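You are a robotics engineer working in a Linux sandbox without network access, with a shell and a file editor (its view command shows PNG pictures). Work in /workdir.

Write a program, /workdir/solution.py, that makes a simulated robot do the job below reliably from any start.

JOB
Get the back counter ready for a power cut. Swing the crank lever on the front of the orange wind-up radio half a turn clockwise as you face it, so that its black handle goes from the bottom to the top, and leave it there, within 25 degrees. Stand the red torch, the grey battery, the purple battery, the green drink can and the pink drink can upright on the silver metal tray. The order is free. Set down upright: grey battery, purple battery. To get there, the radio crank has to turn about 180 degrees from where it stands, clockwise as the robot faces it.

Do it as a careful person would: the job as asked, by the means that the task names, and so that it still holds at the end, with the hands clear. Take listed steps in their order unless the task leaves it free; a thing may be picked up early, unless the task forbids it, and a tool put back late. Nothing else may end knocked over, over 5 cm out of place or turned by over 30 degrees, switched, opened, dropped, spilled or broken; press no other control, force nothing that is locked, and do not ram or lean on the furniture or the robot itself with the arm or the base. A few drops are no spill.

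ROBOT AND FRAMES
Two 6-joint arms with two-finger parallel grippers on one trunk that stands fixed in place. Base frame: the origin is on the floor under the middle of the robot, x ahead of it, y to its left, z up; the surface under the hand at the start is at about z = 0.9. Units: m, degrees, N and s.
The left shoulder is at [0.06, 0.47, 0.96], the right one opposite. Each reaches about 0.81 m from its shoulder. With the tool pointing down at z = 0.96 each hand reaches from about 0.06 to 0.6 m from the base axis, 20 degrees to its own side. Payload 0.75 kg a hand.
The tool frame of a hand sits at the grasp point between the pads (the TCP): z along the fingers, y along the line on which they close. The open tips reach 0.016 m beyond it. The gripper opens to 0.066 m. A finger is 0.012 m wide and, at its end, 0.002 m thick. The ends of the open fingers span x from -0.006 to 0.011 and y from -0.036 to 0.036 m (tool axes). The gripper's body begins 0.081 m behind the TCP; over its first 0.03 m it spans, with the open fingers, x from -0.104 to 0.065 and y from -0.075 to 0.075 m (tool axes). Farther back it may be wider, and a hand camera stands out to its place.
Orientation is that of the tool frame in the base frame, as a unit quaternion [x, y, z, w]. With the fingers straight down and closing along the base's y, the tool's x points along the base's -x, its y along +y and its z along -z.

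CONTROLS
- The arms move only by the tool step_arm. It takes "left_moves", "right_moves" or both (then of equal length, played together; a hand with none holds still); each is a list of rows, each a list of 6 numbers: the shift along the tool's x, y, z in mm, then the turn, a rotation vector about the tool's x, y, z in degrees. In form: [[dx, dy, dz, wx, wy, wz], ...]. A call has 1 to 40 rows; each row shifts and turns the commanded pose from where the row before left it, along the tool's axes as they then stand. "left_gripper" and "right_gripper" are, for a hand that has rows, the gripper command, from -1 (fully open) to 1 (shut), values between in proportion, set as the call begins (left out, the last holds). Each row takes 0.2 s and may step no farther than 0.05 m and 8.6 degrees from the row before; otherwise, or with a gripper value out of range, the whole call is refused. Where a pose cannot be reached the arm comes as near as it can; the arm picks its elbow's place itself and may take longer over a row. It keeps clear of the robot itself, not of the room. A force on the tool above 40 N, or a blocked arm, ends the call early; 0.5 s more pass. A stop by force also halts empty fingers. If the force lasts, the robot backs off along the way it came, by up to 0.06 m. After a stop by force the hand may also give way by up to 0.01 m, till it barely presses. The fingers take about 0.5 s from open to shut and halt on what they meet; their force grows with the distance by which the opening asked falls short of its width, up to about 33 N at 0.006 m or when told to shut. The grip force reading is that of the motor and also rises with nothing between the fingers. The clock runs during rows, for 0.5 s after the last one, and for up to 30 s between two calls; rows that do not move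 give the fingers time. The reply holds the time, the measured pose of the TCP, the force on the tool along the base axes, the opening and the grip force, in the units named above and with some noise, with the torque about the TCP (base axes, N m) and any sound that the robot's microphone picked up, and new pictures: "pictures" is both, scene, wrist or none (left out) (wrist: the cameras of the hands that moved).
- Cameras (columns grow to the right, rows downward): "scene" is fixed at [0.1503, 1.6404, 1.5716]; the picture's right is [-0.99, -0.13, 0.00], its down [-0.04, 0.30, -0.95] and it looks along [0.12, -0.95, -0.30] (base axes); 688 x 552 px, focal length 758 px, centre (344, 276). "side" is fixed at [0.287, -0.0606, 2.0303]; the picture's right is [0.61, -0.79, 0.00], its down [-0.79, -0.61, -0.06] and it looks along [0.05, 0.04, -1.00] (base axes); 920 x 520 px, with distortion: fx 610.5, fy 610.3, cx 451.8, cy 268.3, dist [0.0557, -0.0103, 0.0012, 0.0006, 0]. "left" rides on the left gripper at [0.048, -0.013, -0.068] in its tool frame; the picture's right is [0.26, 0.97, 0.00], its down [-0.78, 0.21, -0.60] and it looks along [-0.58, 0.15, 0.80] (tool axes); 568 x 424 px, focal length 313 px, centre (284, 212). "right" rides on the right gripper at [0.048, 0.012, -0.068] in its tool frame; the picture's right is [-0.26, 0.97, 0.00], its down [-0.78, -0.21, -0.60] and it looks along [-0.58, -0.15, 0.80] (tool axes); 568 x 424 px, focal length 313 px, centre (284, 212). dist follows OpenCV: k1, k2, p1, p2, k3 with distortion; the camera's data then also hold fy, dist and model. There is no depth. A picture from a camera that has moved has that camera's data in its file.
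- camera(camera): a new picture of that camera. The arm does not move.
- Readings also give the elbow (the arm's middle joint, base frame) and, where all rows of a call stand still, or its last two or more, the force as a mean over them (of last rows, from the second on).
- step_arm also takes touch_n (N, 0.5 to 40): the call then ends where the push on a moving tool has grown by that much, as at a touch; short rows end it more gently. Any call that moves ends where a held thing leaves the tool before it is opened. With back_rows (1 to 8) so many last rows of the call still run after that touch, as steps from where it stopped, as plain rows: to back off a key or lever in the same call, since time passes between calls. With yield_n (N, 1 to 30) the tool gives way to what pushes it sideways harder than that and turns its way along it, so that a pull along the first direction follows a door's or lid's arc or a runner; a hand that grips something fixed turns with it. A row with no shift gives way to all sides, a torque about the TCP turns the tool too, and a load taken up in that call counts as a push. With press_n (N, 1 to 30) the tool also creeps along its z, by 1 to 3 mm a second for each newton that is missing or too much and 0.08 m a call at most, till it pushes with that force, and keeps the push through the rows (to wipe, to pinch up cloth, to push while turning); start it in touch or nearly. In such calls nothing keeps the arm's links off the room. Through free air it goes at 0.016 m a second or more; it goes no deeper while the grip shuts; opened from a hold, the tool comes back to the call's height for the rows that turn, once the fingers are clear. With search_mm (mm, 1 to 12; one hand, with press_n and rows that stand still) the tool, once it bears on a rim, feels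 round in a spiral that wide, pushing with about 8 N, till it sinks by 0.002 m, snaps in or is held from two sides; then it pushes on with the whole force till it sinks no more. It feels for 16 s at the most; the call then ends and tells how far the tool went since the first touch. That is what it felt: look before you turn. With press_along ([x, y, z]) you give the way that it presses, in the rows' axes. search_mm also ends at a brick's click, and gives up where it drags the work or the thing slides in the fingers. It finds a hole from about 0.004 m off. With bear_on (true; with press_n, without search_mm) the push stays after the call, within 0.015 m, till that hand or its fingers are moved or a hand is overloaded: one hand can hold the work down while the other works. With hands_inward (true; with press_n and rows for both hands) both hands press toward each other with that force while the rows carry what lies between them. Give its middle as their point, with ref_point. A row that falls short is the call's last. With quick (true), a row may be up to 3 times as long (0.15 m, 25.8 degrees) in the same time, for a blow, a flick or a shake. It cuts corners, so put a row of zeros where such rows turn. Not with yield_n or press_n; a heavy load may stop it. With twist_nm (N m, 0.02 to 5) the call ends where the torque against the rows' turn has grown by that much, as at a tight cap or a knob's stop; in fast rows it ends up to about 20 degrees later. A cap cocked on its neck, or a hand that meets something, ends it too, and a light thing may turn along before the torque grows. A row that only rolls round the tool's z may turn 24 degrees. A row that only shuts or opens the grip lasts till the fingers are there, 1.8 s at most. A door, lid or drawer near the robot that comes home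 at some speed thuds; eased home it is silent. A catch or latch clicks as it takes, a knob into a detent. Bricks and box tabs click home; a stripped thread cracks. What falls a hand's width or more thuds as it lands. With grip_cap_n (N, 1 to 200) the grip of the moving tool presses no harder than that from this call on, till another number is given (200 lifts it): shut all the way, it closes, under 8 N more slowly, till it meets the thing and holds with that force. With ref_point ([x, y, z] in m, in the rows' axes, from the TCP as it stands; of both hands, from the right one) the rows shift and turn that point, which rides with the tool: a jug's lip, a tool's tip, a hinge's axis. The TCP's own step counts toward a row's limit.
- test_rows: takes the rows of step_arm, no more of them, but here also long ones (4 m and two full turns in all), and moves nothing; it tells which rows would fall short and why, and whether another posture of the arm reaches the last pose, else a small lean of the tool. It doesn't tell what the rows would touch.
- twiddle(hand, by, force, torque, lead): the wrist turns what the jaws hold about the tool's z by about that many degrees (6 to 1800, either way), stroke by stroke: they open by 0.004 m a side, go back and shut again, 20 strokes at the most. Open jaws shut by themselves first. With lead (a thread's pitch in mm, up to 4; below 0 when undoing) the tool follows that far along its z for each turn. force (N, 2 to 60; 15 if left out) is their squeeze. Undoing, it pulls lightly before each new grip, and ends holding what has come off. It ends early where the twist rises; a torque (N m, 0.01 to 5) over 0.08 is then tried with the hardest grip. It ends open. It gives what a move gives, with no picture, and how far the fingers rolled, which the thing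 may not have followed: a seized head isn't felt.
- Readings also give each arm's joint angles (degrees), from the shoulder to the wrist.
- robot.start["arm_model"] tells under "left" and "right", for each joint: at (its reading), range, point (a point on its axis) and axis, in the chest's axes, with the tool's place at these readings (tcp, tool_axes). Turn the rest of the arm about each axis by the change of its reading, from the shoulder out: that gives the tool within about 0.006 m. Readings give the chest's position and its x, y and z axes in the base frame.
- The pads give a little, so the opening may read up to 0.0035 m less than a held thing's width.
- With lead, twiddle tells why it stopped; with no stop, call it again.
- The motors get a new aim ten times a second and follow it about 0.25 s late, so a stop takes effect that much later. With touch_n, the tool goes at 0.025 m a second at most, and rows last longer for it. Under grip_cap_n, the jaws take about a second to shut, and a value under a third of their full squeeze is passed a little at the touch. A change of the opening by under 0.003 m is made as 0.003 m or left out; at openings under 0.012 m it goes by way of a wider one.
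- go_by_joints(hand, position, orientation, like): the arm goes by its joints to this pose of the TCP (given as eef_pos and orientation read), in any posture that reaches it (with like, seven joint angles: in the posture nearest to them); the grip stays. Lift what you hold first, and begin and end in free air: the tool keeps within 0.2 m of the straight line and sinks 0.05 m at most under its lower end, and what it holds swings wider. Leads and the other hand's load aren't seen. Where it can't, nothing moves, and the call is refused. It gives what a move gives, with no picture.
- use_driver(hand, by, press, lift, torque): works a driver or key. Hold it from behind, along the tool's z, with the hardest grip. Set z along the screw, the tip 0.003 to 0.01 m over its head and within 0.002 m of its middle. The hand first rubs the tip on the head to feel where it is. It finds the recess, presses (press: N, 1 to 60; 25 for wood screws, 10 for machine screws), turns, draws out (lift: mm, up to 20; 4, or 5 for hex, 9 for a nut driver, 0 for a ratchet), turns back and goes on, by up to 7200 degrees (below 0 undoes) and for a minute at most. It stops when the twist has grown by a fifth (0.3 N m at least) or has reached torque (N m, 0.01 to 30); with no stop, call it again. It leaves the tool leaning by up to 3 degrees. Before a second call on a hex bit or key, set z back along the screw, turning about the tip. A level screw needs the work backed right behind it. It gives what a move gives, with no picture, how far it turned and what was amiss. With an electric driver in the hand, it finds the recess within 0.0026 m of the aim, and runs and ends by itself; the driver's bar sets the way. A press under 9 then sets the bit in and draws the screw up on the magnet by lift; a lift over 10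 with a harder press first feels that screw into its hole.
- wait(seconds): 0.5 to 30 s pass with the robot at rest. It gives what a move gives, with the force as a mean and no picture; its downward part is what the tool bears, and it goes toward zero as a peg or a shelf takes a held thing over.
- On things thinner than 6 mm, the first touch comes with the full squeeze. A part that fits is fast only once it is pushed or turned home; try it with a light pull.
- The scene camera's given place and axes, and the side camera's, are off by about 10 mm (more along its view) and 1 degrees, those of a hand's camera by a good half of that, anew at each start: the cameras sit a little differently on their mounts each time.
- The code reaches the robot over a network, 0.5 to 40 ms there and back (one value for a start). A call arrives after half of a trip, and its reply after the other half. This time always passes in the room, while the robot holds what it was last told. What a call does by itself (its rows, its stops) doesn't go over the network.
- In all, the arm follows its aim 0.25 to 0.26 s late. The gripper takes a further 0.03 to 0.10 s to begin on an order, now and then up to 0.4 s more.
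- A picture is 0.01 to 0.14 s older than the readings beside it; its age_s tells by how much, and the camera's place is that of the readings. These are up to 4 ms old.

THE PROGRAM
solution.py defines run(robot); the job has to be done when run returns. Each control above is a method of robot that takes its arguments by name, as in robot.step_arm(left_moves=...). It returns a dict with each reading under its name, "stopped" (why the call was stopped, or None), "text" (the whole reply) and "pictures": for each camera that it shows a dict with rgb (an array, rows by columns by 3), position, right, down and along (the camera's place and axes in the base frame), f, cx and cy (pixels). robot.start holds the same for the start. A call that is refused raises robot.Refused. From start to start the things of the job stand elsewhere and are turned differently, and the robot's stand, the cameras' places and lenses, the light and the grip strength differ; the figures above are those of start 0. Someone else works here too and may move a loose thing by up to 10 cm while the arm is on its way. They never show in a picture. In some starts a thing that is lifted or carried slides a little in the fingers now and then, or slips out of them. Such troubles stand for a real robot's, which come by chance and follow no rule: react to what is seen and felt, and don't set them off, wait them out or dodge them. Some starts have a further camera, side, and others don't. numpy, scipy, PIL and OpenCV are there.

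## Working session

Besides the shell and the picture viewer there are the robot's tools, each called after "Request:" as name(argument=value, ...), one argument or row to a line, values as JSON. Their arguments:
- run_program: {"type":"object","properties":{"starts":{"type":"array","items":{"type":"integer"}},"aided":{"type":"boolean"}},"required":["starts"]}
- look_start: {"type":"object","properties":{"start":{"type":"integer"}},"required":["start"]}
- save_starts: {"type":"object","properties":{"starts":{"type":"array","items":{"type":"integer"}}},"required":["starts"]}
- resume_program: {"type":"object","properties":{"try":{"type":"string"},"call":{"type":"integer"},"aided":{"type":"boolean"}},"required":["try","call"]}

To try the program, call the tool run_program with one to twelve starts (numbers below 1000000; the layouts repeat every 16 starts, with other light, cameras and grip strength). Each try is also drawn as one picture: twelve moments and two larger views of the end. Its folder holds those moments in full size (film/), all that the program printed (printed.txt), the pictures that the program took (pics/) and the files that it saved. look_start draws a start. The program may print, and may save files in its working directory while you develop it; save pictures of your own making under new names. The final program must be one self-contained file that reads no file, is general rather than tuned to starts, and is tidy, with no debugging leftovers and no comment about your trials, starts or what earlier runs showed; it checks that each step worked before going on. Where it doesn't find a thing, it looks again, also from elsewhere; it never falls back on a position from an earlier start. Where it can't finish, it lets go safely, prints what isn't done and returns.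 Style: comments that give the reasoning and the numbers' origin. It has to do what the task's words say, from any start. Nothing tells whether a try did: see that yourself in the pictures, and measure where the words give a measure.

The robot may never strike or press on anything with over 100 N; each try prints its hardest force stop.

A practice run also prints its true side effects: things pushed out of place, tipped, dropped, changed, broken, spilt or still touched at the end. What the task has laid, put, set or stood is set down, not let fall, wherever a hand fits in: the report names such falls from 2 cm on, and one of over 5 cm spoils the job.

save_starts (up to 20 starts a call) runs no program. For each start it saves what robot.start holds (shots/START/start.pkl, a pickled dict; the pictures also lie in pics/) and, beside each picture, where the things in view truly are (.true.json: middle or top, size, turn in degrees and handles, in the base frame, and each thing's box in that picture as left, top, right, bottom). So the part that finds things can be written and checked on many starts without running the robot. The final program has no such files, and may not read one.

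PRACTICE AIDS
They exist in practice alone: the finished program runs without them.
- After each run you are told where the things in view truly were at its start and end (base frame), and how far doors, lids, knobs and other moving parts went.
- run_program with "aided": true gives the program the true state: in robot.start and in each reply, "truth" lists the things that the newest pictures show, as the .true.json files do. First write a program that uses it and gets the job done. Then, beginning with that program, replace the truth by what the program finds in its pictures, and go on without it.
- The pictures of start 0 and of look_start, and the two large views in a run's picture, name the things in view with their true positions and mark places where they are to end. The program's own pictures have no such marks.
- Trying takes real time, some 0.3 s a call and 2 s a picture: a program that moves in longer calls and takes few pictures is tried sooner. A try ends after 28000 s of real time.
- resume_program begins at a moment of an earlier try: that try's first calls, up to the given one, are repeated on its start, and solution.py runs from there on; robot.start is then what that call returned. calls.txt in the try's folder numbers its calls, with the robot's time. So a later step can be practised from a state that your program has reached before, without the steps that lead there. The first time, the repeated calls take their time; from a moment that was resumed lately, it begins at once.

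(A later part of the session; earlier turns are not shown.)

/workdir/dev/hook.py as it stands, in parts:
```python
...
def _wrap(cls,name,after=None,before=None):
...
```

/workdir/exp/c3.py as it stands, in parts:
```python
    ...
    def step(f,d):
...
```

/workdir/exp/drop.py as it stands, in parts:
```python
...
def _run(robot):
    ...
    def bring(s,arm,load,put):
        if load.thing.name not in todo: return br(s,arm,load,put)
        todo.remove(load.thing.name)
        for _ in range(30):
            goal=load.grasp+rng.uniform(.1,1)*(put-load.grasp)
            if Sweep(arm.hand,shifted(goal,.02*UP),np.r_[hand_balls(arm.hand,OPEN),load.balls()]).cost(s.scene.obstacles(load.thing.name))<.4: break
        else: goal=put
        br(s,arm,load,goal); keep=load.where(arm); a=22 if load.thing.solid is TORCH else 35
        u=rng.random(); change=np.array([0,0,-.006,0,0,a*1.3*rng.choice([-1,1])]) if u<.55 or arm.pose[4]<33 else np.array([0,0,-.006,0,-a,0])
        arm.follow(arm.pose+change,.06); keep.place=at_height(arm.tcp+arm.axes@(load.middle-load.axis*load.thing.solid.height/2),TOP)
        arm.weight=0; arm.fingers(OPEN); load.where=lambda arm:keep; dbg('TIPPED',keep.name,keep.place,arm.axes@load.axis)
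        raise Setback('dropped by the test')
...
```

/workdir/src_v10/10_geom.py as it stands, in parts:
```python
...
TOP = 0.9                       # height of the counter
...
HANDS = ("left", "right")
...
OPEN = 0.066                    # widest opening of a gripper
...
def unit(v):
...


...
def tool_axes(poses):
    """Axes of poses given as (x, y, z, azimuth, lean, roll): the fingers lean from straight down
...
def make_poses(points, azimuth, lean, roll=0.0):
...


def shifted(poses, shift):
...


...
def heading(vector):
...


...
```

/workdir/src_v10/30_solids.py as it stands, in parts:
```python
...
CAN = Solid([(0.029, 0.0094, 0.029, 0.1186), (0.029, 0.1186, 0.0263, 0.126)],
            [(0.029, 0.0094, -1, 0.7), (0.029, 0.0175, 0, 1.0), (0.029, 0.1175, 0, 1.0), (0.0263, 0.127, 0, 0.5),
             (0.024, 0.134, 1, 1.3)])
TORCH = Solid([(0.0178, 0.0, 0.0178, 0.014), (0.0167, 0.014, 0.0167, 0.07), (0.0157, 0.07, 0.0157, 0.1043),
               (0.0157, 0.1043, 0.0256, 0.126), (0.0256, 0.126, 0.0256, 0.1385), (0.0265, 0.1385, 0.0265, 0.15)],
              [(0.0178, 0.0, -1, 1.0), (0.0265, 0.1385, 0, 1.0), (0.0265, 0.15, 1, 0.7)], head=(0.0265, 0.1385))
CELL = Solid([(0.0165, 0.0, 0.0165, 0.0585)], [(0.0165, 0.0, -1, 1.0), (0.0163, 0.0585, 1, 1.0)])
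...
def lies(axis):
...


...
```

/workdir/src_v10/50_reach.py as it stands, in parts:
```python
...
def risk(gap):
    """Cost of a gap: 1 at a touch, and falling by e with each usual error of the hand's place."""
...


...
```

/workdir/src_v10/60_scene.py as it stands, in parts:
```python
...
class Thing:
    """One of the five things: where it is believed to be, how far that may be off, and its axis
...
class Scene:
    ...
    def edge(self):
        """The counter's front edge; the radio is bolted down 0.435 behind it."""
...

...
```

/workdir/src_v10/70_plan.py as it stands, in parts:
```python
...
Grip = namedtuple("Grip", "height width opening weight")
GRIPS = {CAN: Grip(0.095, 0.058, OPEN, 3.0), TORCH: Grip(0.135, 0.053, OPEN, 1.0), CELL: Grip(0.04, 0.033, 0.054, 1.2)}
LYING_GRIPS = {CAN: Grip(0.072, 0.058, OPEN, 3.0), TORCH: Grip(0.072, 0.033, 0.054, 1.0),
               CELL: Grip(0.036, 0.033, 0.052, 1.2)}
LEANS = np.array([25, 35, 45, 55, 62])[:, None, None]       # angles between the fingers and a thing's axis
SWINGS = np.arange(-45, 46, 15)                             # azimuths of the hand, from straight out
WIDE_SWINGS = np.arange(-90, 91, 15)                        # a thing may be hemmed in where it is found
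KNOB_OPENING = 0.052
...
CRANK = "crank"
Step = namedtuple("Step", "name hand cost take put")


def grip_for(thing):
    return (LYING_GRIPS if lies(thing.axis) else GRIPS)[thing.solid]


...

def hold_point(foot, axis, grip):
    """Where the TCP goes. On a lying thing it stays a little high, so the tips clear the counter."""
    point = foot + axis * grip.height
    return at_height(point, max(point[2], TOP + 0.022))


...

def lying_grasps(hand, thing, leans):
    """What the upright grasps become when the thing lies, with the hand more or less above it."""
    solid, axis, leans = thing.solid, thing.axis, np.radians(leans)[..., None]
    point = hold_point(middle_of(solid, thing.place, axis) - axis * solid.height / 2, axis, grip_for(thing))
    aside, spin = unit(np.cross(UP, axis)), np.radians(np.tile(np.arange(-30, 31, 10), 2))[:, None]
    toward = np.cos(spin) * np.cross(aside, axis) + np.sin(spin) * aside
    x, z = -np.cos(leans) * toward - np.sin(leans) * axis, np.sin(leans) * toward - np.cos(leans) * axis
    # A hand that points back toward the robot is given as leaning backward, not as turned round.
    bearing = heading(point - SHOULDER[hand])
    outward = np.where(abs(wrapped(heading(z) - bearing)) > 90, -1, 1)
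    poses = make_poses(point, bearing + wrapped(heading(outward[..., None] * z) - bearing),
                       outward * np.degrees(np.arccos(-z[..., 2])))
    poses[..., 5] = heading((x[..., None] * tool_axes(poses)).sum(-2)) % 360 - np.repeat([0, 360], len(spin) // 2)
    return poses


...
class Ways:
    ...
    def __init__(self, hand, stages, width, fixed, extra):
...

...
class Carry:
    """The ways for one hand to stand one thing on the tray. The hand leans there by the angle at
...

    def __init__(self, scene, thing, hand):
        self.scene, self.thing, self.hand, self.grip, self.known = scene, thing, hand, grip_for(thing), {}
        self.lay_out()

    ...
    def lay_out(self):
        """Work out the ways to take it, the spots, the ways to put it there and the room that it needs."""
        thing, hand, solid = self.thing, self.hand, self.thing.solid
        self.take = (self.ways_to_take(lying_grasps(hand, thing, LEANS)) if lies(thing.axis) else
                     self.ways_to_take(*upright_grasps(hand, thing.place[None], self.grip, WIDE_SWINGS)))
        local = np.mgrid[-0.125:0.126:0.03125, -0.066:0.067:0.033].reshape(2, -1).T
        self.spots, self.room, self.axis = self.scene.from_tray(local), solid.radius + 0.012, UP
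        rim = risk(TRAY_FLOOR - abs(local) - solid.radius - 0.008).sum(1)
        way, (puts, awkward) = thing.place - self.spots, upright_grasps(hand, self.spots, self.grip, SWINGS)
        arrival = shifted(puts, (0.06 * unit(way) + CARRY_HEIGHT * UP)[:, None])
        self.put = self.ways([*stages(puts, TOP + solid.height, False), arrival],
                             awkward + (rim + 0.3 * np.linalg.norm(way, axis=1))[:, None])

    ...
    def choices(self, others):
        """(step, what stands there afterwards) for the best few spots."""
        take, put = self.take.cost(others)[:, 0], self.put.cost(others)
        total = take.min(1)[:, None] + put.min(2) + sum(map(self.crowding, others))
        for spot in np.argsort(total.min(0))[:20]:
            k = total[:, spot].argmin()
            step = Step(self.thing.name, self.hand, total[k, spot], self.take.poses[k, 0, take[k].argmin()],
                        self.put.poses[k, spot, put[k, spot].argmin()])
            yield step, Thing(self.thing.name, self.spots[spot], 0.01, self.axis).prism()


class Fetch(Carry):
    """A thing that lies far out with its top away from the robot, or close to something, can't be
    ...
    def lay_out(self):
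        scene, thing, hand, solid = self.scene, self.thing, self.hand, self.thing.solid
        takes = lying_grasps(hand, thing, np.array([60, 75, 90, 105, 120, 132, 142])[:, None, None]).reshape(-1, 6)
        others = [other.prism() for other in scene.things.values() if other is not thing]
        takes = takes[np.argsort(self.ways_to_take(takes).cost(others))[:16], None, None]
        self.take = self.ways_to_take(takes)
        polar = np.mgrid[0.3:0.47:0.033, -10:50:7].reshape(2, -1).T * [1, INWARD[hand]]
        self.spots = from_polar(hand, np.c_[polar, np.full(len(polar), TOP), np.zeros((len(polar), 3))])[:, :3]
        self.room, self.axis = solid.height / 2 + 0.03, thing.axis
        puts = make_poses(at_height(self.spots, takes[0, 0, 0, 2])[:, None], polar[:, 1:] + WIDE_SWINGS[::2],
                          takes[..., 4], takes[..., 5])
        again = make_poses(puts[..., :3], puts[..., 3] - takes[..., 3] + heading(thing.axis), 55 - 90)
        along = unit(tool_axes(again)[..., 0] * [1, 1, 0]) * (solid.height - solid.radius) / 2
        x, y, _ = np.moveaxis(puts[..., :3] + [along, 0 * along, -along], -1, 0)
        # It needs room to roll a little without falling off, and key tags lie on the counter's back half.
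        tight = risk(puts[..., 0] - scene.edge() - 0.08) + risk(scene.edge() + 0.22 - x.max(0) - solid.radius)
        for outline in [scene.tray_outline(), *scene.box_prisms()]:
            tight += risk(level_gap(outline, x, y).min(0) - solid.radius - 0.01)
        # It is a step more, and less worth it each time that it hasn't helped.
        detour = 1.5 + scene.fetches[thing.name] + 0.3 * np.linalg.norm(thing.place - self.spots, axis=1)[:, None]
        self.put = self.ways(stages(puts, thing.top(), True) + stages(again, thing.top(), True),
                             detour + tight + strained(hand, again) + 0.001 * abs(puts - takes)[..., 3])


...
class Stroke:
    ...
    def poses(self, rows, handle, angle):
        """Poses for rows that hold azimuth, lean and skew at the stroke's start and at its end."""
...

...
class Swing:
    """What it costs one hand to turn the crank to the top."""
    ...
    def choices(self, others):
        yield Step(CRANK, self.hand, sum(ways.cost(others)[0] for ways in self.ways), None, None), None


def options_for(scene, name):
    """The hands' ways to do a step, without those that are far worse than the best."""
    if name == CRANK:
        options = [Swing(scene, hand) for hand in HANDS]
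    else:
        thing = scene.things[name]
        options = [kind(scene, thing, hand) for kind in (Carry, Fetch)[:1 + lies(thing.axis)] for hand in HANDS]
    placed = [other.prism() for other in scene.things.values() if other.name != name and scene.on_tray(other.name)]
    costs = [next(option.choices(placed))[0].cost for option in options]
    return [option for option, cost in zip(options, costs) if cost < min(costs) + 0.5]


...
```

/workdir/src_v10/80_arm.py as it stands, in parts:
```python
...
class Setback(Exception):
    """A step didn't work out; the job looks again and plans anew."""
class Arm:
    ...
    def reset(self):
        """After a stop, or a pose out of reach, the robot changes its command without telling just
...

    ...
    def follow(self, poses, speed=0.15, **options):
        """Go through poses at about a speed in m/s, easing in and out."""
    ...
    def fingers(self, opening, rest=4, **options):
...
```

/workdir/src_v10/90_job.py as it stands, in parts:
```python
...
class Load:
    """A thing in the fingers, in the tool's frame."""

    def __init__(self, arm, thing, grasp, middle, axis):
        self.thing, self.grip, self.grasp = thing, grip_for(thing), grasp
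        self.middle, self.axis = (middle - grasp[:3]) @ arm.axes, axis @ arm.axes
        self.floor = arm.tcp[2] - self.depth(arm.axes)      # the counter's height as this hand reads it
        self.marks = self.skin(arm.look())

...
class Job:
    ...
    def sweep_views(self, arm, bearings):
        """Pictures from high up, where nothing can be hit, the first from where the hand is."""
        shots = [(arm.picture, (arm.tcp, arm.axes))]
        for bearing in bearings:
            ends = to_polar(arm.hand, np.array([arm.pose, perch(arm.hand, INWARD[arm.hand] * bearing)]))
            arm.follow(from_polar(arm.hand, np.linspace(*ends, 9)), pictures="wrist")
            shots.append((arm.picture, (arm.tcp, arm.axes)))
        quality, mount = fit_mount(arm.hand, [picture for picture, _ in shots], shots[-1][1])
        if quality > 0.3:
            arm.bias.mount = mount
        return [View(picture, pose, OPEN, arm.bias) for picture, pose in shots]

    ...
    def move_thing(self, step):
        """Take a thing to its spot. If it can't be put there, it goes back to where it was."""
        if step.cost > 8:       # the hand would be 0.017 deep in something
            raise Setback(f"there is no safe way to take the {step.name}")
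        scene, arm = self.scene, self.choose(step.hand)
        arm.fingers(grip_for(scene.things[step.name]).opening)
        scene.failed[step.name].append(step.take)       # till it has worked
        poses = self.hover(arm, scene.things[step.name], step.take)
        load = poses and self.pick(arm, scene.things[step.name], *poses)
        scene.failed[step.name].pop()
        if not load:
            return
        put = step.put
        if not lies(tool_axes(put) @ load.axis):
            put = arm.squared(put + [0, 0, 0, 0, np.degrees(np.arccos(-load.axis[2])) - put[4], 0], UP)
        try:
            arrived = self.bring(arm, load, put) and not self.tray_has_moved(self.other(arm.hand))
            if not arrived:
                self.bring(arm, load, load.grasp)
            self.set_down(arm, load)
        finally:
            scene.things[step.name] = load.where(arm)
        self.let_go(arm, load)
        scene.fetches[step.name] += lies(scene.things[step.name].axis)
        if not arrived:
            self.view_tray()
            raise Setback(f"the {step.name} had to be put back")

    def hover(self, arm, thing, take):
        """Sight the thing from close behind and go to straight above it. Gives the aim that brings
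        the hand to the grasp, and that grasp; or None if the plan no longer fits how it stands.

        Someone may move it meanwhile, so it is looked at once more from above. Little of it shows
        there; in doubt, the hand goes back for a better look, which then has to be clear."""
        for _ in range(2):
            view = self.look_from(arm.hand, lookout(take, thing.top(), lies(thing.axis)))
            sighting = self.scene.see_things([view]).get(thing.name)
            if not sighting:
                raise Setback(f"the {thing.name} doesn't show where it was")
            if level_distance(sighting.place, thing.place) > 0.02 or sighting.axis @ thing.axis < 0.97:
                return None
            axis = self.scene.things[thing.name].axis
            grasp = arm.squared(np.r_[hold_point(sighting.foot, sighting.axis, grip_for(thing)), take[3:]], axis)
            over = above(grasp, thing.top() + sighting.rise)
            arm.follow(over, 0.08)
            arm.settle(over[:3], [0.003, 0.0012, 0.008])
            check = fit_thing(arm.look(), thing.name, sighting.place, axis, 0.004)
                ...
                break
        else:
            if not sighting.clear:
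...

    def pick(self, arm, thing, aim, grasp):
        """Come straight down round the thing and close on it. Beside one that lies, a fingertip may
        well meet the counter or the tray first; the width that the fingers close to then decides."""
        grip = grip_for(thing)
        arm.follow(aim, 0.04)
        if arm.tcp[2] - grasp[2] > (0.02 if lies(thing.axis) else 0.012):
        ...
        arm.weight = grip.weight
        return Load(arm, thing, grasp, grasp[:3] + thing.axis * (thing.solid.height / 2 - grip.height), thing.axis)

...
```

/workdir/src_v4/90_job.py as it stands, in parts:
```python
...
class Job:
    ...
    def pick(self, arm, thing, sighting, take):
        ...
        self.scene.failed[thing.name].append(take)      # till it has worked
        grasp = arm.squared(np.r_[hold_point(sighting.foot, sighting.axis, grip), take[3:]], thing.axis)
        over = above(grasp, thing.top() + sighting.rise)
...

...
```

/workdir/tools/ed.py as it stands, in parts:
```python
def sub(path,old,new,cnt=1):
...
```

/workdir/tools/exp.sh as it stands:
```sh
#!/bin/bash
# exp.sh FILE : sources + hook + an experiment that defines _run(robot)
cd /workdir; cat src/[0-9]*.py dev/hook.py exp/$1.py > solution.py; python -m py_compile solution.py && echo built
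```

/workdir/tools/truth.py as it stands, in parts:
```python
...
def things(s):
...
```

```bash
cd /workdir && export OMP_NUM_THREADS=1 OPENBLAS_NUM_THREADS=1 && grep -n "grip_for\|Step(" src/*.py dev/hook.py && PYTHONPATH=tools python - <<'EOF'
from ed import *
p='src/70_plan.py'
sub(p,'''               CELL: Grip(0.036, 0.033, 0.052, 1.2)}
''','''               CELL: Grip(0.036, 0.033, 0.052, 1.2)}
# The torch is light enough to be drawn out by its foot or its head where its middle is hemmed in.
END_GRIPS = {CAN: [], TORCH: [Grip(0.028, 0.033, 0.054, 1.0), Grip(0.137, 0.053, OPEN, 1.0)], CELL: []}
''')
sub(p,'''Step = namedtuple("Step", "name hand cost take put")


def grip_for(thing):
    return (LYING_GRIPS if lies(thing.axis) else GRIPS)[thing.solid]
''','''Step = namedtuple("Step", "name hand cost take put grip", defaults=[None] * 3)
''')
sub(p,'def lying_grasps(hand, thing, leans):','def lying_grasps(hand, thing, grip, leans):')
sub(p,'axis, grip_for(thing))','axis, grip)')
sub(p,'''    def __init__(self, scene, thing, hand):
        self.scene, self.thing, self.hand, self.grip, self.known = scene, thing, hand, grip_for(thing), {}''','''    def __init__(self, scene, thing, hand, grip):
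        self.scene, self.thing, self.hand, self.grip, self.known = scene, thing, hand, grip, {}''')
sub(p,'lying_grasps(hand, thing, LEANS))','lying_grasps(hand, thing, self.grip, LEANS))')
sub(p,'self.put.poses[k, spot, put[k, spot].argmin()])','self.put.poses[k, spot, put[k, spot].argmin()], self.grip)')
sub(p,'''        takes = lying_grasps(hand, thing, np.array([60, 75, 90, 105, 120, 132, 142])[:, None, None]).reshape(-1, 6)
''','''        takes = lying_grasps(hand, thing, self.grip, WIDE_LEANS).reshape(-1, 6)
''')
sub(p,'''SWINGS = np.arange(-45, 46, 15)  ''','''WIDE_LEANS = np.array([60, 75, 90, 105, 120, 132, 142])[:, None, None]      # for one that is to stay lying
SWINGS = np.arange(-45, 46, 15)  ''')
sub(p,'''        along = unit(tool_axes(again)[..., 0] * [1, 1, 0]) * (solid.height - solid.radius) / 2
        x, y, _ = np.moveaxis(puts[..., :3] + [along, 0 * along, -along], -1, 0)
        # It needs room to roll a little without falling off, and key tags lie on the counter's back half.
        tight = risk(puts[..., 0] - scene.edge() - 0.08) + risk(scene.edge() + 0.22 - x.max(0) - solid.radius)
''','''        to_foot, off_middle = unit(tool_axes(again)[..., 0] * [1, 1, 0]), LYING_GRIPS[solid].height - self.grip.height
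        puts, half = shifted(puts, off_middle * to_foot), to_foot * (solid.height - solid.radius) / 2
        x, y, _ = np.moveaxis(again[..., :3] + [half, 0 * half, -half], -1, 0)
        # It needs room to roll a little without falling off, and key tags lie on the counter's back half.
        tight = risk(x[1] - scene.edge() - 0.08) + risk(scene.edge() + 0.22 - x.max(0) - solid.radius)
''')
sub(p,'''        # It is a step more, and less worth it each time that it hasn't helped.
        detour = 1.5 + scene.fetches[thing.name] + 0.3 * np.linalg.norm(thing.place - self.spots, axis=1)[:, None]
''','''        # It is a step more, and less worth it each time that it hasn't helped or if the thing may swing.
        detour = (1.5 + scene.fetches[thing.name] + 30 * abs(off_middle)
                  + 0.3 * np.linalg.norm(thing.place - self.spots, axis=1)[:, None])
''')
sub(p,'for ways in self.ways), None, None), None','for ways in self.ways)), None')
sub(p,'''    if name == CRANK:
        options = [Swing(scene, hand) for hand in HANDS]
    else:
        thing = scene.things[name]
        options = [kind(scene, thing, hand) for kind in (Carry, Fetch)[:1 + lies(thing.axis)] for hand in HANDS]
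''','''    thing = scene.things.get(name)
    if name == CRANK:
        options = [Swing(scene, hand) for hand in HANDS]
    elif lies(thing.axis):
        grips = [LYING_GRIPS[thing.solid], *END_GRIPS[thing.solid]]
        options = ([Carry(scene, thing, hand, grips[0]) for hand in HANDS]
                   + [Fetch(scene, thing, hand, grip) for hand in HANDS for grip in grips])
    else:
        options = [Carry(scene, thing, hand, GRIPS[thing.solid]) for hand in HANDS]
''')
p='src/90_job.py'
sub(p,'''    def __init__(self, arm, thing, grasp, middle, axis):
        self.thing, self.grip, self.grasp = thing, grip_for(thing), grasp
        self.middle, self.axis = (middle - grasp[:3]) @ arm.axes, axis @ arm.axes
''','''    def __init__(self, arm, thing, grip, grasp):
        self.thing, self.grip, self.grasp, self.axis = thing, grip, grasp, thing.axis @ arm.axes
        self.middle = self.axis * (thing.solid.height / 2 - grip.height)
''')
sub(p,'arm.fingers(grip_for(scene.things[step.name]).opening)','arm.fingers(step.grip.opening)')
sub(p,'self.hover(arm, scene.things[step.name], step.take)','self.hover(arm, scene.things[step.name], step.grip, step.take)')
sub(p,'self.pick(arm, scene.things[step.name], *poses)','self.pick(arm, scene.things[step.name], step.grip, *poses)')
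sub(p,'def hover(self, arm, thing, take):','def hover(self, arm, thing, grip, take):')
sub(p,'sighting.axis, grip_for(thing))','sighting.axis, grip)')
sub(p,'def pick(self, arm, thing, aim, grasp):','def pick(self, arm, thing, grip, aim, grasp):')
sub(p,'''        grip = grip_for(thing)
        arm.follow(aim''','''        arm.follow(aim''')
sub(p,'Load(arm, thing, grasp, grasp[:3] + thing.axis * (thing.solid.height / 2 - grip.height), thing.axis)','Load(arm, thing, grip, grasp)')
EOF
grep -n "grip_for" src/*.py; grep -n "def shifted" -A4 src/10_geom.py; grep -n "def tool_axes" -A10 src/10_geom.py; cat dev/hook.py; cd dev; timeout 500 python s2.py 56,6,11,53,5,14,34,40,42,44,57,51 | cut -c1-170
```

```text
src/70_plan.py:22:def grip_for(thing):
src/70_plan.py:61:    point = hold_point(middle_of(solid, thing.place, axis) - axis * solid.height / 2, axis, grip_for(thing))
src/70_plan.py:107:        self.scene, self.thing, self.hand, self.grip, self.known = scene, thing, hand, grip_for(thing), {}
src/70_plan.py:145:            step = Step(self.thing.name, self.hand, total[k, spot], self.take.poses[k, 0, take[k].argmin()],
src/70_plan.py:244:        yield Step(CRANK, self.hand, sum(ways.cost(others)[0] for ways in self.ways), None, None), None
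src/90_job.py:27:        self.thing, self.grip, self.grasp = thing, grip_for(thing), grasp
src/90_job.py:285:        arm.fingers(grip_for(scene.things[step.name]).opening)
src/90_job.py:322:            grasp = arm.squared(np.r_[hold_point(sighting.foot, sighting.axis, grip_for(thing)), take[3:]], axis)
src/90_job.py:337:        grip = grip_for(thing)
48:def shifted(poses, shift):
49-    return poses + np.concatenate([shift, 0 * shift], -1)
50-
51-
52-def backed(poses, distance):
34:def tool_axes(poses):
35-    """Axes of poses given as (x, y, z, azimuth, lean, roll): the fingers lean from straight down
36-    toward the azimuth, and with no roll they close along a level line."""
37-    azimuth, lean, roll = (np.radians(poses[..., k:k + 1]) for k in (3, 4, 5))
38-    ahead = np.cos(azimuth) * [1, 0, 0] + np.sin(azimuth) * [0, 1, 0]
39-    left, z = np.cross(UP, ahead), np.sin(lean) * ahead - np.cos(lean) * UP
40-    x = np.cross(left, z)
41-    return np.stack([np.cos(roll) * x + np.sin(roll) * left, np.cos(roll) * left - np.sin(roll) * x, z], -1)
42-
43-
44-def make_poses(points, azimuth, lean, roll=0.0):

# ================= DEBUG HOOK
import pickle, time, traceback, inspect
np.set_printoptions(precision=3, suppress=True, linewidth=220)
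_LOG=[]; _F=open('trace.txt','w'); _T={}
def dbg(*a): print('[%d]'%len(_LOG),*a,file=_F,flush=True)
def mm(v): return '('+' '.join('%.1f'%(1000*x) for x in np.ravel(v))+')'
class _Rob:
    def __init__(s,r): s.r=r; s.start=r.start; s.Refused=r.Refused; s.keep('start',{},r.start)
    def keep(s,name,kw,rep):
        _LOG.append((name,kw,rep)); _T['last']=rep
        if rep.get('truth'): _T['truth']=rep['truth']
        if rep.get('stopped'): dbg('STOPPED',rep['stopped'][8:110])
        return rep
    def __getattr__(s,name): return lambda **kw: s.keep(name,kw,getattr(s.r,name)(**kw))
_TN={'red torch':'torch','grey battery':'torch battery','purple battery':'torch battery','green can':'drink can','pink can':'drink can'}
def _near(name,p):
    c=[t for t in _T.get('truth',[]) if t['name']==_TN.get(name,name)]
    return min(c,key=lambda t:level_distance(t['centre'],p)) if c else None
def _wrap(cls,name,after=None,before=None):
    f=getattr(cls,name)
    def g(s,*a,**k):
        if before: before(s,*a,**k)
        r=f(s,*a,**k)
        if after: after(s,r,*a,**k)
        return r
    setattr(cls,name,g)
def _play(s,r,*a,**k):
    L=_T['last']
    who=[f.function for f in inspect.stack(0)[2:10] if f.function not in('g','follow','push','look_from','<listcomp>')][:2]
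    dbg('  ',s.hand[0],'/'.join(who[::-1]),'t%.0f'%L['time'],'(%.0f %.0f %.1f)'%tuple(1000*s.tcp),'lag',mm(s.tcp-s.command[0]),'r%.1f'%np.degrees(np.linalg.norm(turn_vector(s.axes@s.command[1].T))),'F','%.0f,%.0f,%.0f'%tuple(L[s.hand+'_ft_force']),'w%.1f g%.0f'%(1000*s.width,L[s.hand+'_finger_force']),*(['ang %.0f'%_T['job'].scene.angle,'push %.0f'%_T['job'].push,s.pose[3:].round(),'q',np.round(L[s.hand+'_joint angles'])[[1,3]]] if 'wind' in who else []))
_wrap(Arm,'play',_play)
_wrap(Arm,'follow',lambda s,r,*a,**k:(_F.seek(_F.tell()-1),print(' off',mm(s.tcp-s.pose[:3]),file=_F)))
def _bias(b): return np.degrees(np.linalg.solve(b.weights,b.evidence)).round(1)
def _st(s,r,views):
    for n,g in r.items():
        t=_near(n,g.place)
        dbg('see',n,'%.2f seen %.2f rng %.2f'%(g.score,g.seen,g.range),'at',mm(s.things[n].place[:2]),*(['err',mm((g.place-t['centre'])[:2]),'tilt',t['tilt']] if t else []),*(['LIES %.0f %.0f'%(heading(g.axis),np.degrees(g.axis[2]))] if lies(g.axis) else ['axis',np.degrees(g.axis[:2]).round(1)]),'bias',_bias(g.view.bias))
_wrap(Scene,'see_things',_st)
def _sr(r,_,view,*a):
    t=_near('radio crank',r.place)
    dbg('radio','%.2f %.0f'%(r.score,r.angle),mm(r.place),'handle',mm(r.handle),*([t['now'],mm(r.handle-t['handles'][0])] if t else []),'tilt',np.degrees(r.tilt).round(1),'bias',_bias(view.bias))
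_wrap(RadioSighting,'__init__',_sr)
_fb=fit_box
def fit_box(views,name,*a):
    q,T=r=_fb(views,name,*a); t=name=='tray' and _near('baking tray',T)
    dbg('box',name,'%.2f'%q,T,*([mm(T[:2]-t['centre'][:2]),'%.1f'%((np.degrees(T[2])-t['yaw']+90)%180-90)] if t else [])); return r
_plan=plan
def plan(scene,todo,*a):
    st=r=_plan(scene,todo,*a); dbg('PLAN',['%s%s %.2f'%(x.name[:6],x.hand[0],x.cost) for x in st],st[0].take,st[0].put); return r
_run=run
def run(robot):
    _wrap(Job,'__init__',lambda s,r,*a:_T.__setitem__('job',s))
    try: _run(_Rob(robot))
    except Exception: dbg(traceback.format_exc()); raise
    finally:
        pickle.dump(_LOG,open('log.pkl','wb')); print('calls',len(_LOG),'time',_T['last']['time'],'cpu %.0f'%time.process_time())
_wrap(Job,'pick',lambda s,r,arm,*a:dbg('picked roll %.1f'%r.grasp[5],'floor',mm(r.floor),'droop %.2f'%np.degrees(arm.droop[0])))
_ft=fit_thing
def fit_thing(view,name,place,axis=UP,trust=None):
    c=_ft(view,name,place,axis,trust)
    if trust==0.004: dbg('hover check %.2f seen %.2f'%(c.score,c.seen),mm((c.place-place)[:2]))
    return c
_wrap(Job,'set_down',lambda s,r,arm,load:dbg('contact',mm(arm.tcp[2]-load.floor-load.depth(arm.axes))),lambda s,arm,load:dbg('carried at',mm(arm.tcp[2]-load.floor-load.depth(arm.axes))))
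def _ls(s,r,view):
    t=_near(s.thing.name,view.tcp); dbg('in hand',mm(view.tcp[2]+(view.tool@s.middle)[2]),*(['true',mm(t['centre'][2]),'tilt',t['tilt']] if t else []))
_wrap(Load,'sight',_ls)
def _sb(s,*a): Exception.__init__(s,*a); dbg('SETBACK',*a)
Setback.__init__=_sb
 56 L10 [ 0.394 -0.426] -126 g 0: . . Fr 6.4 L90 h28 >[ 0.349 -0.244] -12 g44 Cr 0.5 L55 h72  7s
  6 L8  [ 0.461 -0.008]  103 g 2: Fr 4.7 L120 h28 >[ 0.402 -0.26 ] -13 g81 Cr 0.4 L55 h72  2s
 11 L13 [ 0.545 -0.122]   46 g19: Fr 4.6 L132 h72 >[ 0.399 -0.257] 102 g84 . Cr 0.4 L62 h72  6s
 53 L7  [0.482 0.004]   13 g 2: Fr 3.7 L132 h72 >[ 0.382 -0.134] 136 g42 Cr 0.5 L62 h72  3s
  5 L7  [ 0.458 -0.071]  -70 g75: Cr 3.0 L55 h72  1s
 14 L16 [ 0.389 -0.324]  -61 g29: . . . Fr 1.8 L132 h72 >[ 0.389 -0.298] -28 g78 . Cr 0.9 L45 h72  9s
 34 L3  [0.421 0.038]   11 g 5: . Fl 2.1 L120 h72 >[0.375 0.285] 58 g74 . Cl 0.2 L45 h72  6s
 40 L10 [ 0.419 -0.299]  -97 g28: . . Fr 2.2 L90 h72 >[ 0.343 -0.3  ] -118 g55 Cr 0.4 L62 h72  7s
 42 L12 [ 0.387 -0.282]  -81 g16: . . Fr 1.8 L90 h72 >[ 0.371 -0.226] -111 g90 . Cr 0.5 L62 h72  7s
 44 L14 [ 0.46  -0.113]   44 g28: . Fr 1.9 L105 h72 >[ 0.372 -0.209] 99 g92 Cr 0.6 L45 h72  4s
 57 L11 [ 0.466 -0.418] -118 g 4: . [4.4] Cr 0.4 L45 h72  4s
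 51 L5  [ 0.491 -0.4  ]   -2 g 0: [4.4] Cr 0.6 L62 h72  2s
ok 1.0 fetches [3 9] last>1 0.08333333333333333 last>2 0.08333333333333333
```

```bash
cd /workdir && ls exp; cat > exp/res1002.py <<'EOF'

_real=_run
def _run(robot):
    def lost(s,r):
        t=s.scene.things['red torch']=Thing('red torch',np.array([.409,-.344,TOP]),.03); t.lost=True
    _wrap(Job,'survey',lost)
    _real(robot)
EOF
bash tools/exp.sh res1002; sed -n 136,148p runs/039_start1002/calls.txt | tr '\n' ';'
```

```text
c1.py
c2.py
c3.py
crank.py
drop.py
hand.py
lay.py
tilt.py
tip.py
built
136 323.6 s go_by_joints;137 325.7 s step_arm;138 327.1 s step_arm;139 328.0 s step_arm;140 331.8 s step_arm;141 336.7 s step_arm;142 337.4 s step_arm;143 340.7 s step_arm;144 341.4 s step_arm;145 346.3 s step_arm;146 352.8 s step_arm;147 353.5 s step_arm;148 355.6 s step_arm;
```

Request:
resume_program(
  try="039_start1002",
  call=140,
  aided=true,
)

```text
start 1002: the program crashed; ended at 338 s after 3 calls; force stops 0; side effects: torch red tipped; torch red was dropped, not set down; picture: runs/040_start1002/film.png
truly, at the start (base frame, m): radio crank middle [0.657, 0.09, 0.961], turned to 0.0 degrees (shut 0.0, open 360.0); torch battery middle [0.333, -0.348, 0.93], turned 74.0 degrees; baking tray middle [0.506, -0.01, 0.909], turned -107.0 degrees; torch middle [0.409, -0.344, 0.975], turned 66.0 degrees; torch battery middle [0.479, -0.378, 0.93], turned -158.0 degrees; drink can middle [0.314, 0.366, 0.967], turned -167.0 degrees; drink can middle [0.452, 0.281, 0.967], turned -90.0 degrees; pod key middle [0.565, 0.284, 0.904], turned -72.0 degrees; pod key middle [0.566, 0.34, 0.904], turned -78.0 degrees; wind-up radio power switch middle [0.67, 0.2, 1.035], turned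 to 0.0 degrees (shut 0.0, open 90.0); pod key middle [0.566, 0.397, 0.904], turned -84.0 degrees
truly, at the end (base frame, m): radio crank middle [0.657, 0.088, 1.009], turned to 184.2 degrees (shut 0.0, open 360.0); torch battery middle [0.334, -0.348, 0.93], turned 74.0 degrees; baking tray middle [0.506, -0.01, 0.909], turned -107.0 degrees; torch middle [0.397, -0.425, 0.923], turned -50.0 degrees; torch battery middle [0.479, -0.378, 0.93], turned -158.0 degrees; drink can middle [0.314, 0.366, 0.967], turned -167.0 degrees; drink can middle [0.496, -0.002, 0.971], turned -157.0 degrees
truly, parts that move: radio crank turns from 0 (shut) to 360 (open) degrees: 0 at the start, -0.7 to 184.2 on the way, 184.2 at the end; wind-up radio power switch turns from 0 (shut) to 90 (open) degrees: 0 at the start, 0 to 0 on the way, 0 at the end
calls 4 time 337.8 cpu 1
Traceback (most recent call last):
  File "solution.py", line 2032, in run
    try: _run(_Rob(robot))
         ~~~~^^^^^^^^^^^^^
  File "solution.py", line 2054, in _run
    _real(robot)
    ~~~~~^^^^^^^
  File "solution.py", line 1971, in run
    if not any(job.attempt("first look", job.survey) for _ in range(2)):
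           ~~~^^^^^^^^^^^^^^^^^^^^^^^^^^^^^^^^^^^^^^^^^^^^^^^^^^^^^^^^^
  File "solution.py", line 1971, in <genexpr>
    if not any(job.attempt("first look", job.survey) for _ in range(2)):
               ~~~~~~~~~~~^^^^^^^^^^^^^^^^^^^^^^^^^^
  File "solution.py", line 1924, in attempt
    action(*arguments)
    ~~~~~~^^^^^^^^^^^^
  File "solution.py", line 2002, in g
    r=f(s,*a,**k)
  File "solution.py", line 1641, in survey
    fresh = [view for arm in self.arms.values() for view in self.sweep_views(arm, bearings)]
                                                            ~~~~~~~~~~~~~~~~^^^^^^^^^^^^^^^
  File "solution.py", line 1632, in sweep_views
    quality, mount = fit_mount(arm.hand, [picture for picture, _ in shots], shots[-1][1])
                     ~~~~~~~~~^^^^^^^^^^^^^^^^^^^^^^^^^^^^^^^^^^^^^^^^^^^^^^^^^^^^^^^^^^^
  File "solution.py", line 278, in fit_mount
    merged = dict(pictures[-1], rgb=np.percentile([p["rgb"] for p in pictures], 75, axis=0))
                                                   ~^^^^^^^
TypeError: 'NoneType' object is not subscriptable
```

```bash
cd /workdir && PYTHONPATH=tools python - <<'EOF'
from ed import *
p='src/90_job.py'
sub(p,'''            shots.append((arm.picture, (arm.tcp, arm.axes)))
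''','''            shots.append((arm.picture, (arm.tcp, arm.axes)))
        shots = [(picture, pose) for picture, pose in shots if picture]
        if not shots:
            raise Setback(f"the {arm.hand} camera gives no picture")
''')
EOF
cat > exp/res1002.py <<'EOF'

_real=_run
def _run(robot):
    def lost(s,r):
        t=s.scene.things['red torch']=Thing('red torch',np.array([.409,-.344,TOP]),.03); t.lost=True
    def sync(s):
        for a in s.arms.values():
            a.reset(); z=a.axes[:,2]
            a.pose=make_poses(a.tcp,heading(-a.axes[:,0]),np.degrees(np.arccos(-z[2])))
    _wrap(Job,'survey',lost,sync)
    _real(robot)
EOF
bash tools/exp.sh res1002
```

```text
built
```

Request:
resume_program(
  try="039_start1002",
  call=140,
  aided=true,
)

```text
start 1002: the program ran to its end; ended at 794 s after 188 calls; force stops 0; side effects: none; picture: runs/041_start1002/film.png
truly, at the start (base frame, m): radio crank middle [0.657, 0.09, 0.961], turned to 0.0 degrees (shut 0.0, open 360.0); torch battery middle [0.333, -0.348, 0.93], turned 74.0 degrees; baking tray middle [0.506, -0.01, 0.909], turned -107.0 degrees; torch middle [0.409, -0.344, 0.975], turned 66.0 degrees; torch battery middle [0.479, -0.378, 0.93], turned -158.0 degrees; drink can middle [0.314, 0.366, 0.967], turned -167.0 degrees; drink can middle [0.452, 0.281, 0.967], turned -90.0 degrees; pod key middle [0.565, 0.284, 0.904], turned -72.0 degrees; pod key middle [0.566, 0.34, 0.904], turned -78.0 degrees; wind-up radio power switch middle [0.67, 0.2, 1.035], turned to 0.0 degrees (shut 0.0, open 90.0); pod key middle [0.566, 0.397, 0.904], turned -84.0 degrees
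truly, at the end (base frame, m): radio crank middle [0.657, 0.088, 1.009], turned to 184.2 degrees (shut 0.0, open 360.0); torch battery middle [0.402, -0.072, 0.934], turned 97.0 degrees; baking tray middle [0.506, -0.01, 0.909], turned -107.0 degrees; torch middle [0.528, -0.089, 0.979], turned 111.0 degrees; torch battery middle [0.453, -0.13, 0.934], turned -25.0 degrees; drink can middle [0.497, 0.128, 0.971], turned 162.0 degrees; drink can middle [0.496, -0.002, 0.971], turned -157.0 degrees
truly, parts that move: radio crank turns from 0 (shut) to 360 (open) degrees: 0 at the start, 0 to 184.2 on the way, 184.2 at the end; wind-up radio power switch turns from 0 (shut) to 90 (open) degrees: 0 at the start, 0 to 0 on the way, 0 at the end
Done: the crank is at the top and the things are on the tray.
calls 189 time 794.2 cpu 76
```

```bash
cd /workdir && grep -n -E "PLAN|torch|in hand|picked|contact|hover check|basket" runs/041_start1002/trace.txt | cut -c1-210 | head -70
```

```text
18:[9] box basket 1.14 [ 0.59  -0.543  0.006]
39:[25] see red torch 1.05 seen 0.76 rng 0.30 at (394.7 -420.8) err (-1.9 6.0) tilt 86 LIES -136 4 bias [-1.7  0.9 -2.4]
43:[25] PLAN ['grey br 0.21', 'red tor 4.56', 'purpler 0.67', 'green l 0.22'] [ 0.325 -0.342  0.94  -4.233 35.     0.   ] [ 0.401 -0.078  0.94  18.922 35.     0.   ]
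46:[27] see red torch 1.02 seen 1.00 rng 0.33 at (395.4 -418.8) err (-0.9 8.1) tilt 86 LIES -135 4 bias [-1.7  1.  -2.8]
49:[27] box basket 0.27 [ 0.593 -0.547  0.039]
51:[27] PLAN ['grey br 0.21', 'red tor 4.61', 'purpler 0.56', 'green l 0.22'] [ 0.328 -0.341  0.94  -4.279 35.     0.   ] [ 0.401 -0.078  0.94  18.922 35.     0.   ]
55:[30] see red torch 0.78 seen 0.76 rng 0.23 at (395.5 -423.8) err (-1.4 -3.5) tilt 86 LIES -137 6 bias [-2.1  0.9 -0.7]
60:[32] hover check 1.05 seen 0.65 (1.8 -1.3)
64:[35] picked roll 4.2 floor (894.4) droop 0.81
67:[37] in hand (959.0) true (966.0) tilt 0
70:[39] in hand (973.2) true (980.0) tilt 1
73:[41] in hand (953.6) true (960.0) tilt 1
84:[48] contact (4.4)
92:[53] PLAN ['red tor 4.18', 'purpler 0.57', 'green l 0.21'] [  0.351  -0.466   0.934  -4.862  12.992 129.873] [  0.434  -0.287   0.934 122.     12.992 129.873]
95:[55] see red torch 1.04 seen 1.00 rng 0.30 at (396.2 -422.4) err (-0.4 3.6) tilt 86 LIES -137 4 bias [-2.4  1.  -0.2]
97:[55] box basket 0.40 [ 0.585 -0.552  0.001]
99:[55] PLAN ['red tor 4.49', 'purpler 0.60', 'green l 0.21'] [  0.351  -0.465   0.93    2.607  15.002 137.975] [  0.432  -0.296   0.93  122.     15.002 137.975]
103:[58] see red torch 1.18 seen 0.53 rng 0.17 at (394.6 -424.6) err (-3.1 -0.6) tilt 86 LIES -137 5 bias [-2.4  1.  -0.2]
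108:[62] hover check 0.90 seen 0.36 (0.9 -0.2)
112:[65] picked roll 140.0 floor (897.7) droop 0.91
115:[67] in hand (955.1) true (954.0) tilt 85
118:[72] in hand (954.7) true (949.0) tilt 83
121:[74] in hand (954.7) true (949.0) tilt 83
133:[82] contact (1.3)
139:[87] see red torch 1.16 seen 0.51 rng 0.17 at (370.0 -278.3) err (0.0 0.1) tilt 86 LIES -16 3 bias [-2.3  0.9 -0.4]
141:[87] PLAN ['red tor 0.59', 'purpler 0.66', 'green l 0.21'] [  0.367  -0.277   0.926 -15.86  -24.612   0.   ] [ 0.537 -0.087  0.972 83.749 62.     0.   ]
144:[90] see red torch 1.02 seen 0.91 rng 0.30 at (368.1 -277.2) err (-4.0 2.2) tilt 86 LIES -16 3 bias [-2.3  0.9 -0.4]
147:[90] box basket 0.16 [ 0.584 -0.561 -0.029]
149:[90] PLAN ['red tor 0.56', 'purpler 0.65', 'green l 0.22'] [  0.365  -0.276   0.926 -16.273 -24.814   0.   ] [ 0.537 -0.087  0.972 68.749 62.     0.   ]
153:[93] see red torch 1.13 seen 1.00 rng 0.17 at (367.6 -276.4) err (-0.7 1.2) tilt 86 LIES -16 4 bias [-2.3  0.9 -0.4]
156:[95] hover check 1.09 seen 0.84 (2.0 -0.4)
160:[98] picked roll 1.5 floor (899.4) droop 1.06
164:[101] in hand (957.4) true (958.0) tilt 87
167:[103] in hand (996.8) true (999.0) tilt 82
170:[106] in hand (1003.8) true (1000.0) tilt 5
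182:[114] contact (9.0)
188:[119] see red torch 1.08 seen 0.55 rng 0.20 at (534.4 -88.3) err (5.2 -0.7) tilt 0 axis [-0.1 -1.1] bias [-2.4  0.9 -0.4]
191:[119] PLAN ['purpler 0.66', 'green l 0.22'] [  0.481  -0.377   0.94  -62.489  35.      0.   ] [ 0.455 -0.128  0.94  85.897 35.     0.   ]
195:[121] box basket 0.37 [ 0.57  -0.559  0.013]
197:[121] PLAN ['purpler 0.56', 'green l 0.22'] [  0.482  -0.377   0.94  -47.608  35.      0.   ] [ 0.455 -0.128  0.94  85.897 35.     0.   ]
205:[127] hover check 1.09 seen 0.59 (0.9 0.1)
209:[130] picked roll 2.3 floor (894.7) droop 1.17
213:[133] in hand (960.1) true (967.0) tilt 0
216:[136] in hand (969.5) true (972.0) tilt 8
219:[138] in hand (956.7) true (955.0) tilt 4
230:[145] contact (11.7)
236:[150] see red torch 0.77 seen 0.65 rng 0.20 at (534.8 -85.8) err (8.5 16.1) tilt 0 axis [ 0.6 -0. ] bias [-2.5  0.8 -0.2]
241:[150] PLAN ['green l 0.22'] [  0.306   0.372   0.995 -36.691  45.      0.   ] [  0.497   0.121   0.995 -53.592  45.      0.   ]
246:[153] box basket 0.00 [ 0.57  -0.559  0.013]
248:[153] PLAN ['green l 0.21'] [  0.316   0.369   0.995 -21.418  45.      0.   ] [  0.497   0.121   0.995 -53.592  45.      0.   ]
255:[158] hover check 0.87 seen 0.54 (-1.1 0.8)
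259:[161] picked roll 1.2 floor (894.1) droop 0.65
262:[163] in hand (996.1) true (1002.0) tilt 0
265:[165] in hand (1015.7) true (1022.0) tilt 1
268:[167] in hand (991.4) true (998.0) tilt 1
280:[175] contact (3.8)
295:[185] see red torch 1.12 seen 1.00 rng 0.36 at (536.0 -86.7) err (14.3 3.9) tilt 0 axis [2.1 0.4] bias [-2.6  0.8 -0.1]
305:[188] box basket 0.00 [ 0.57  -0.559  0.013]
```

```bash
cd /workdir && sed -e 's/^SALT=0/SALT=1/' -e "s/^TIP=.*/TIP=lambda rng:['red torch']/" -e 's/rng.uniform(.1,1)/rng.uniform(0,.4)/' exp/drop.py > exp/ends.py && cat >> exp/ends.py <<'EOF'
_of=options_for
def options_for(scene,name):
    t=scene.things.get(name)
    if name=='red torch' and lies(t.axis) and scene.fetches[name]<2 and _T['job'].setbacks[name]<4:
        return [Fetch(scene,t,h,END_GRIPS[TORCH][scene.fetches[name]]) for h in HANDS]
    return _of(scene,name)
EOF
bash tools/exp.sh ends
```

```text
built
```

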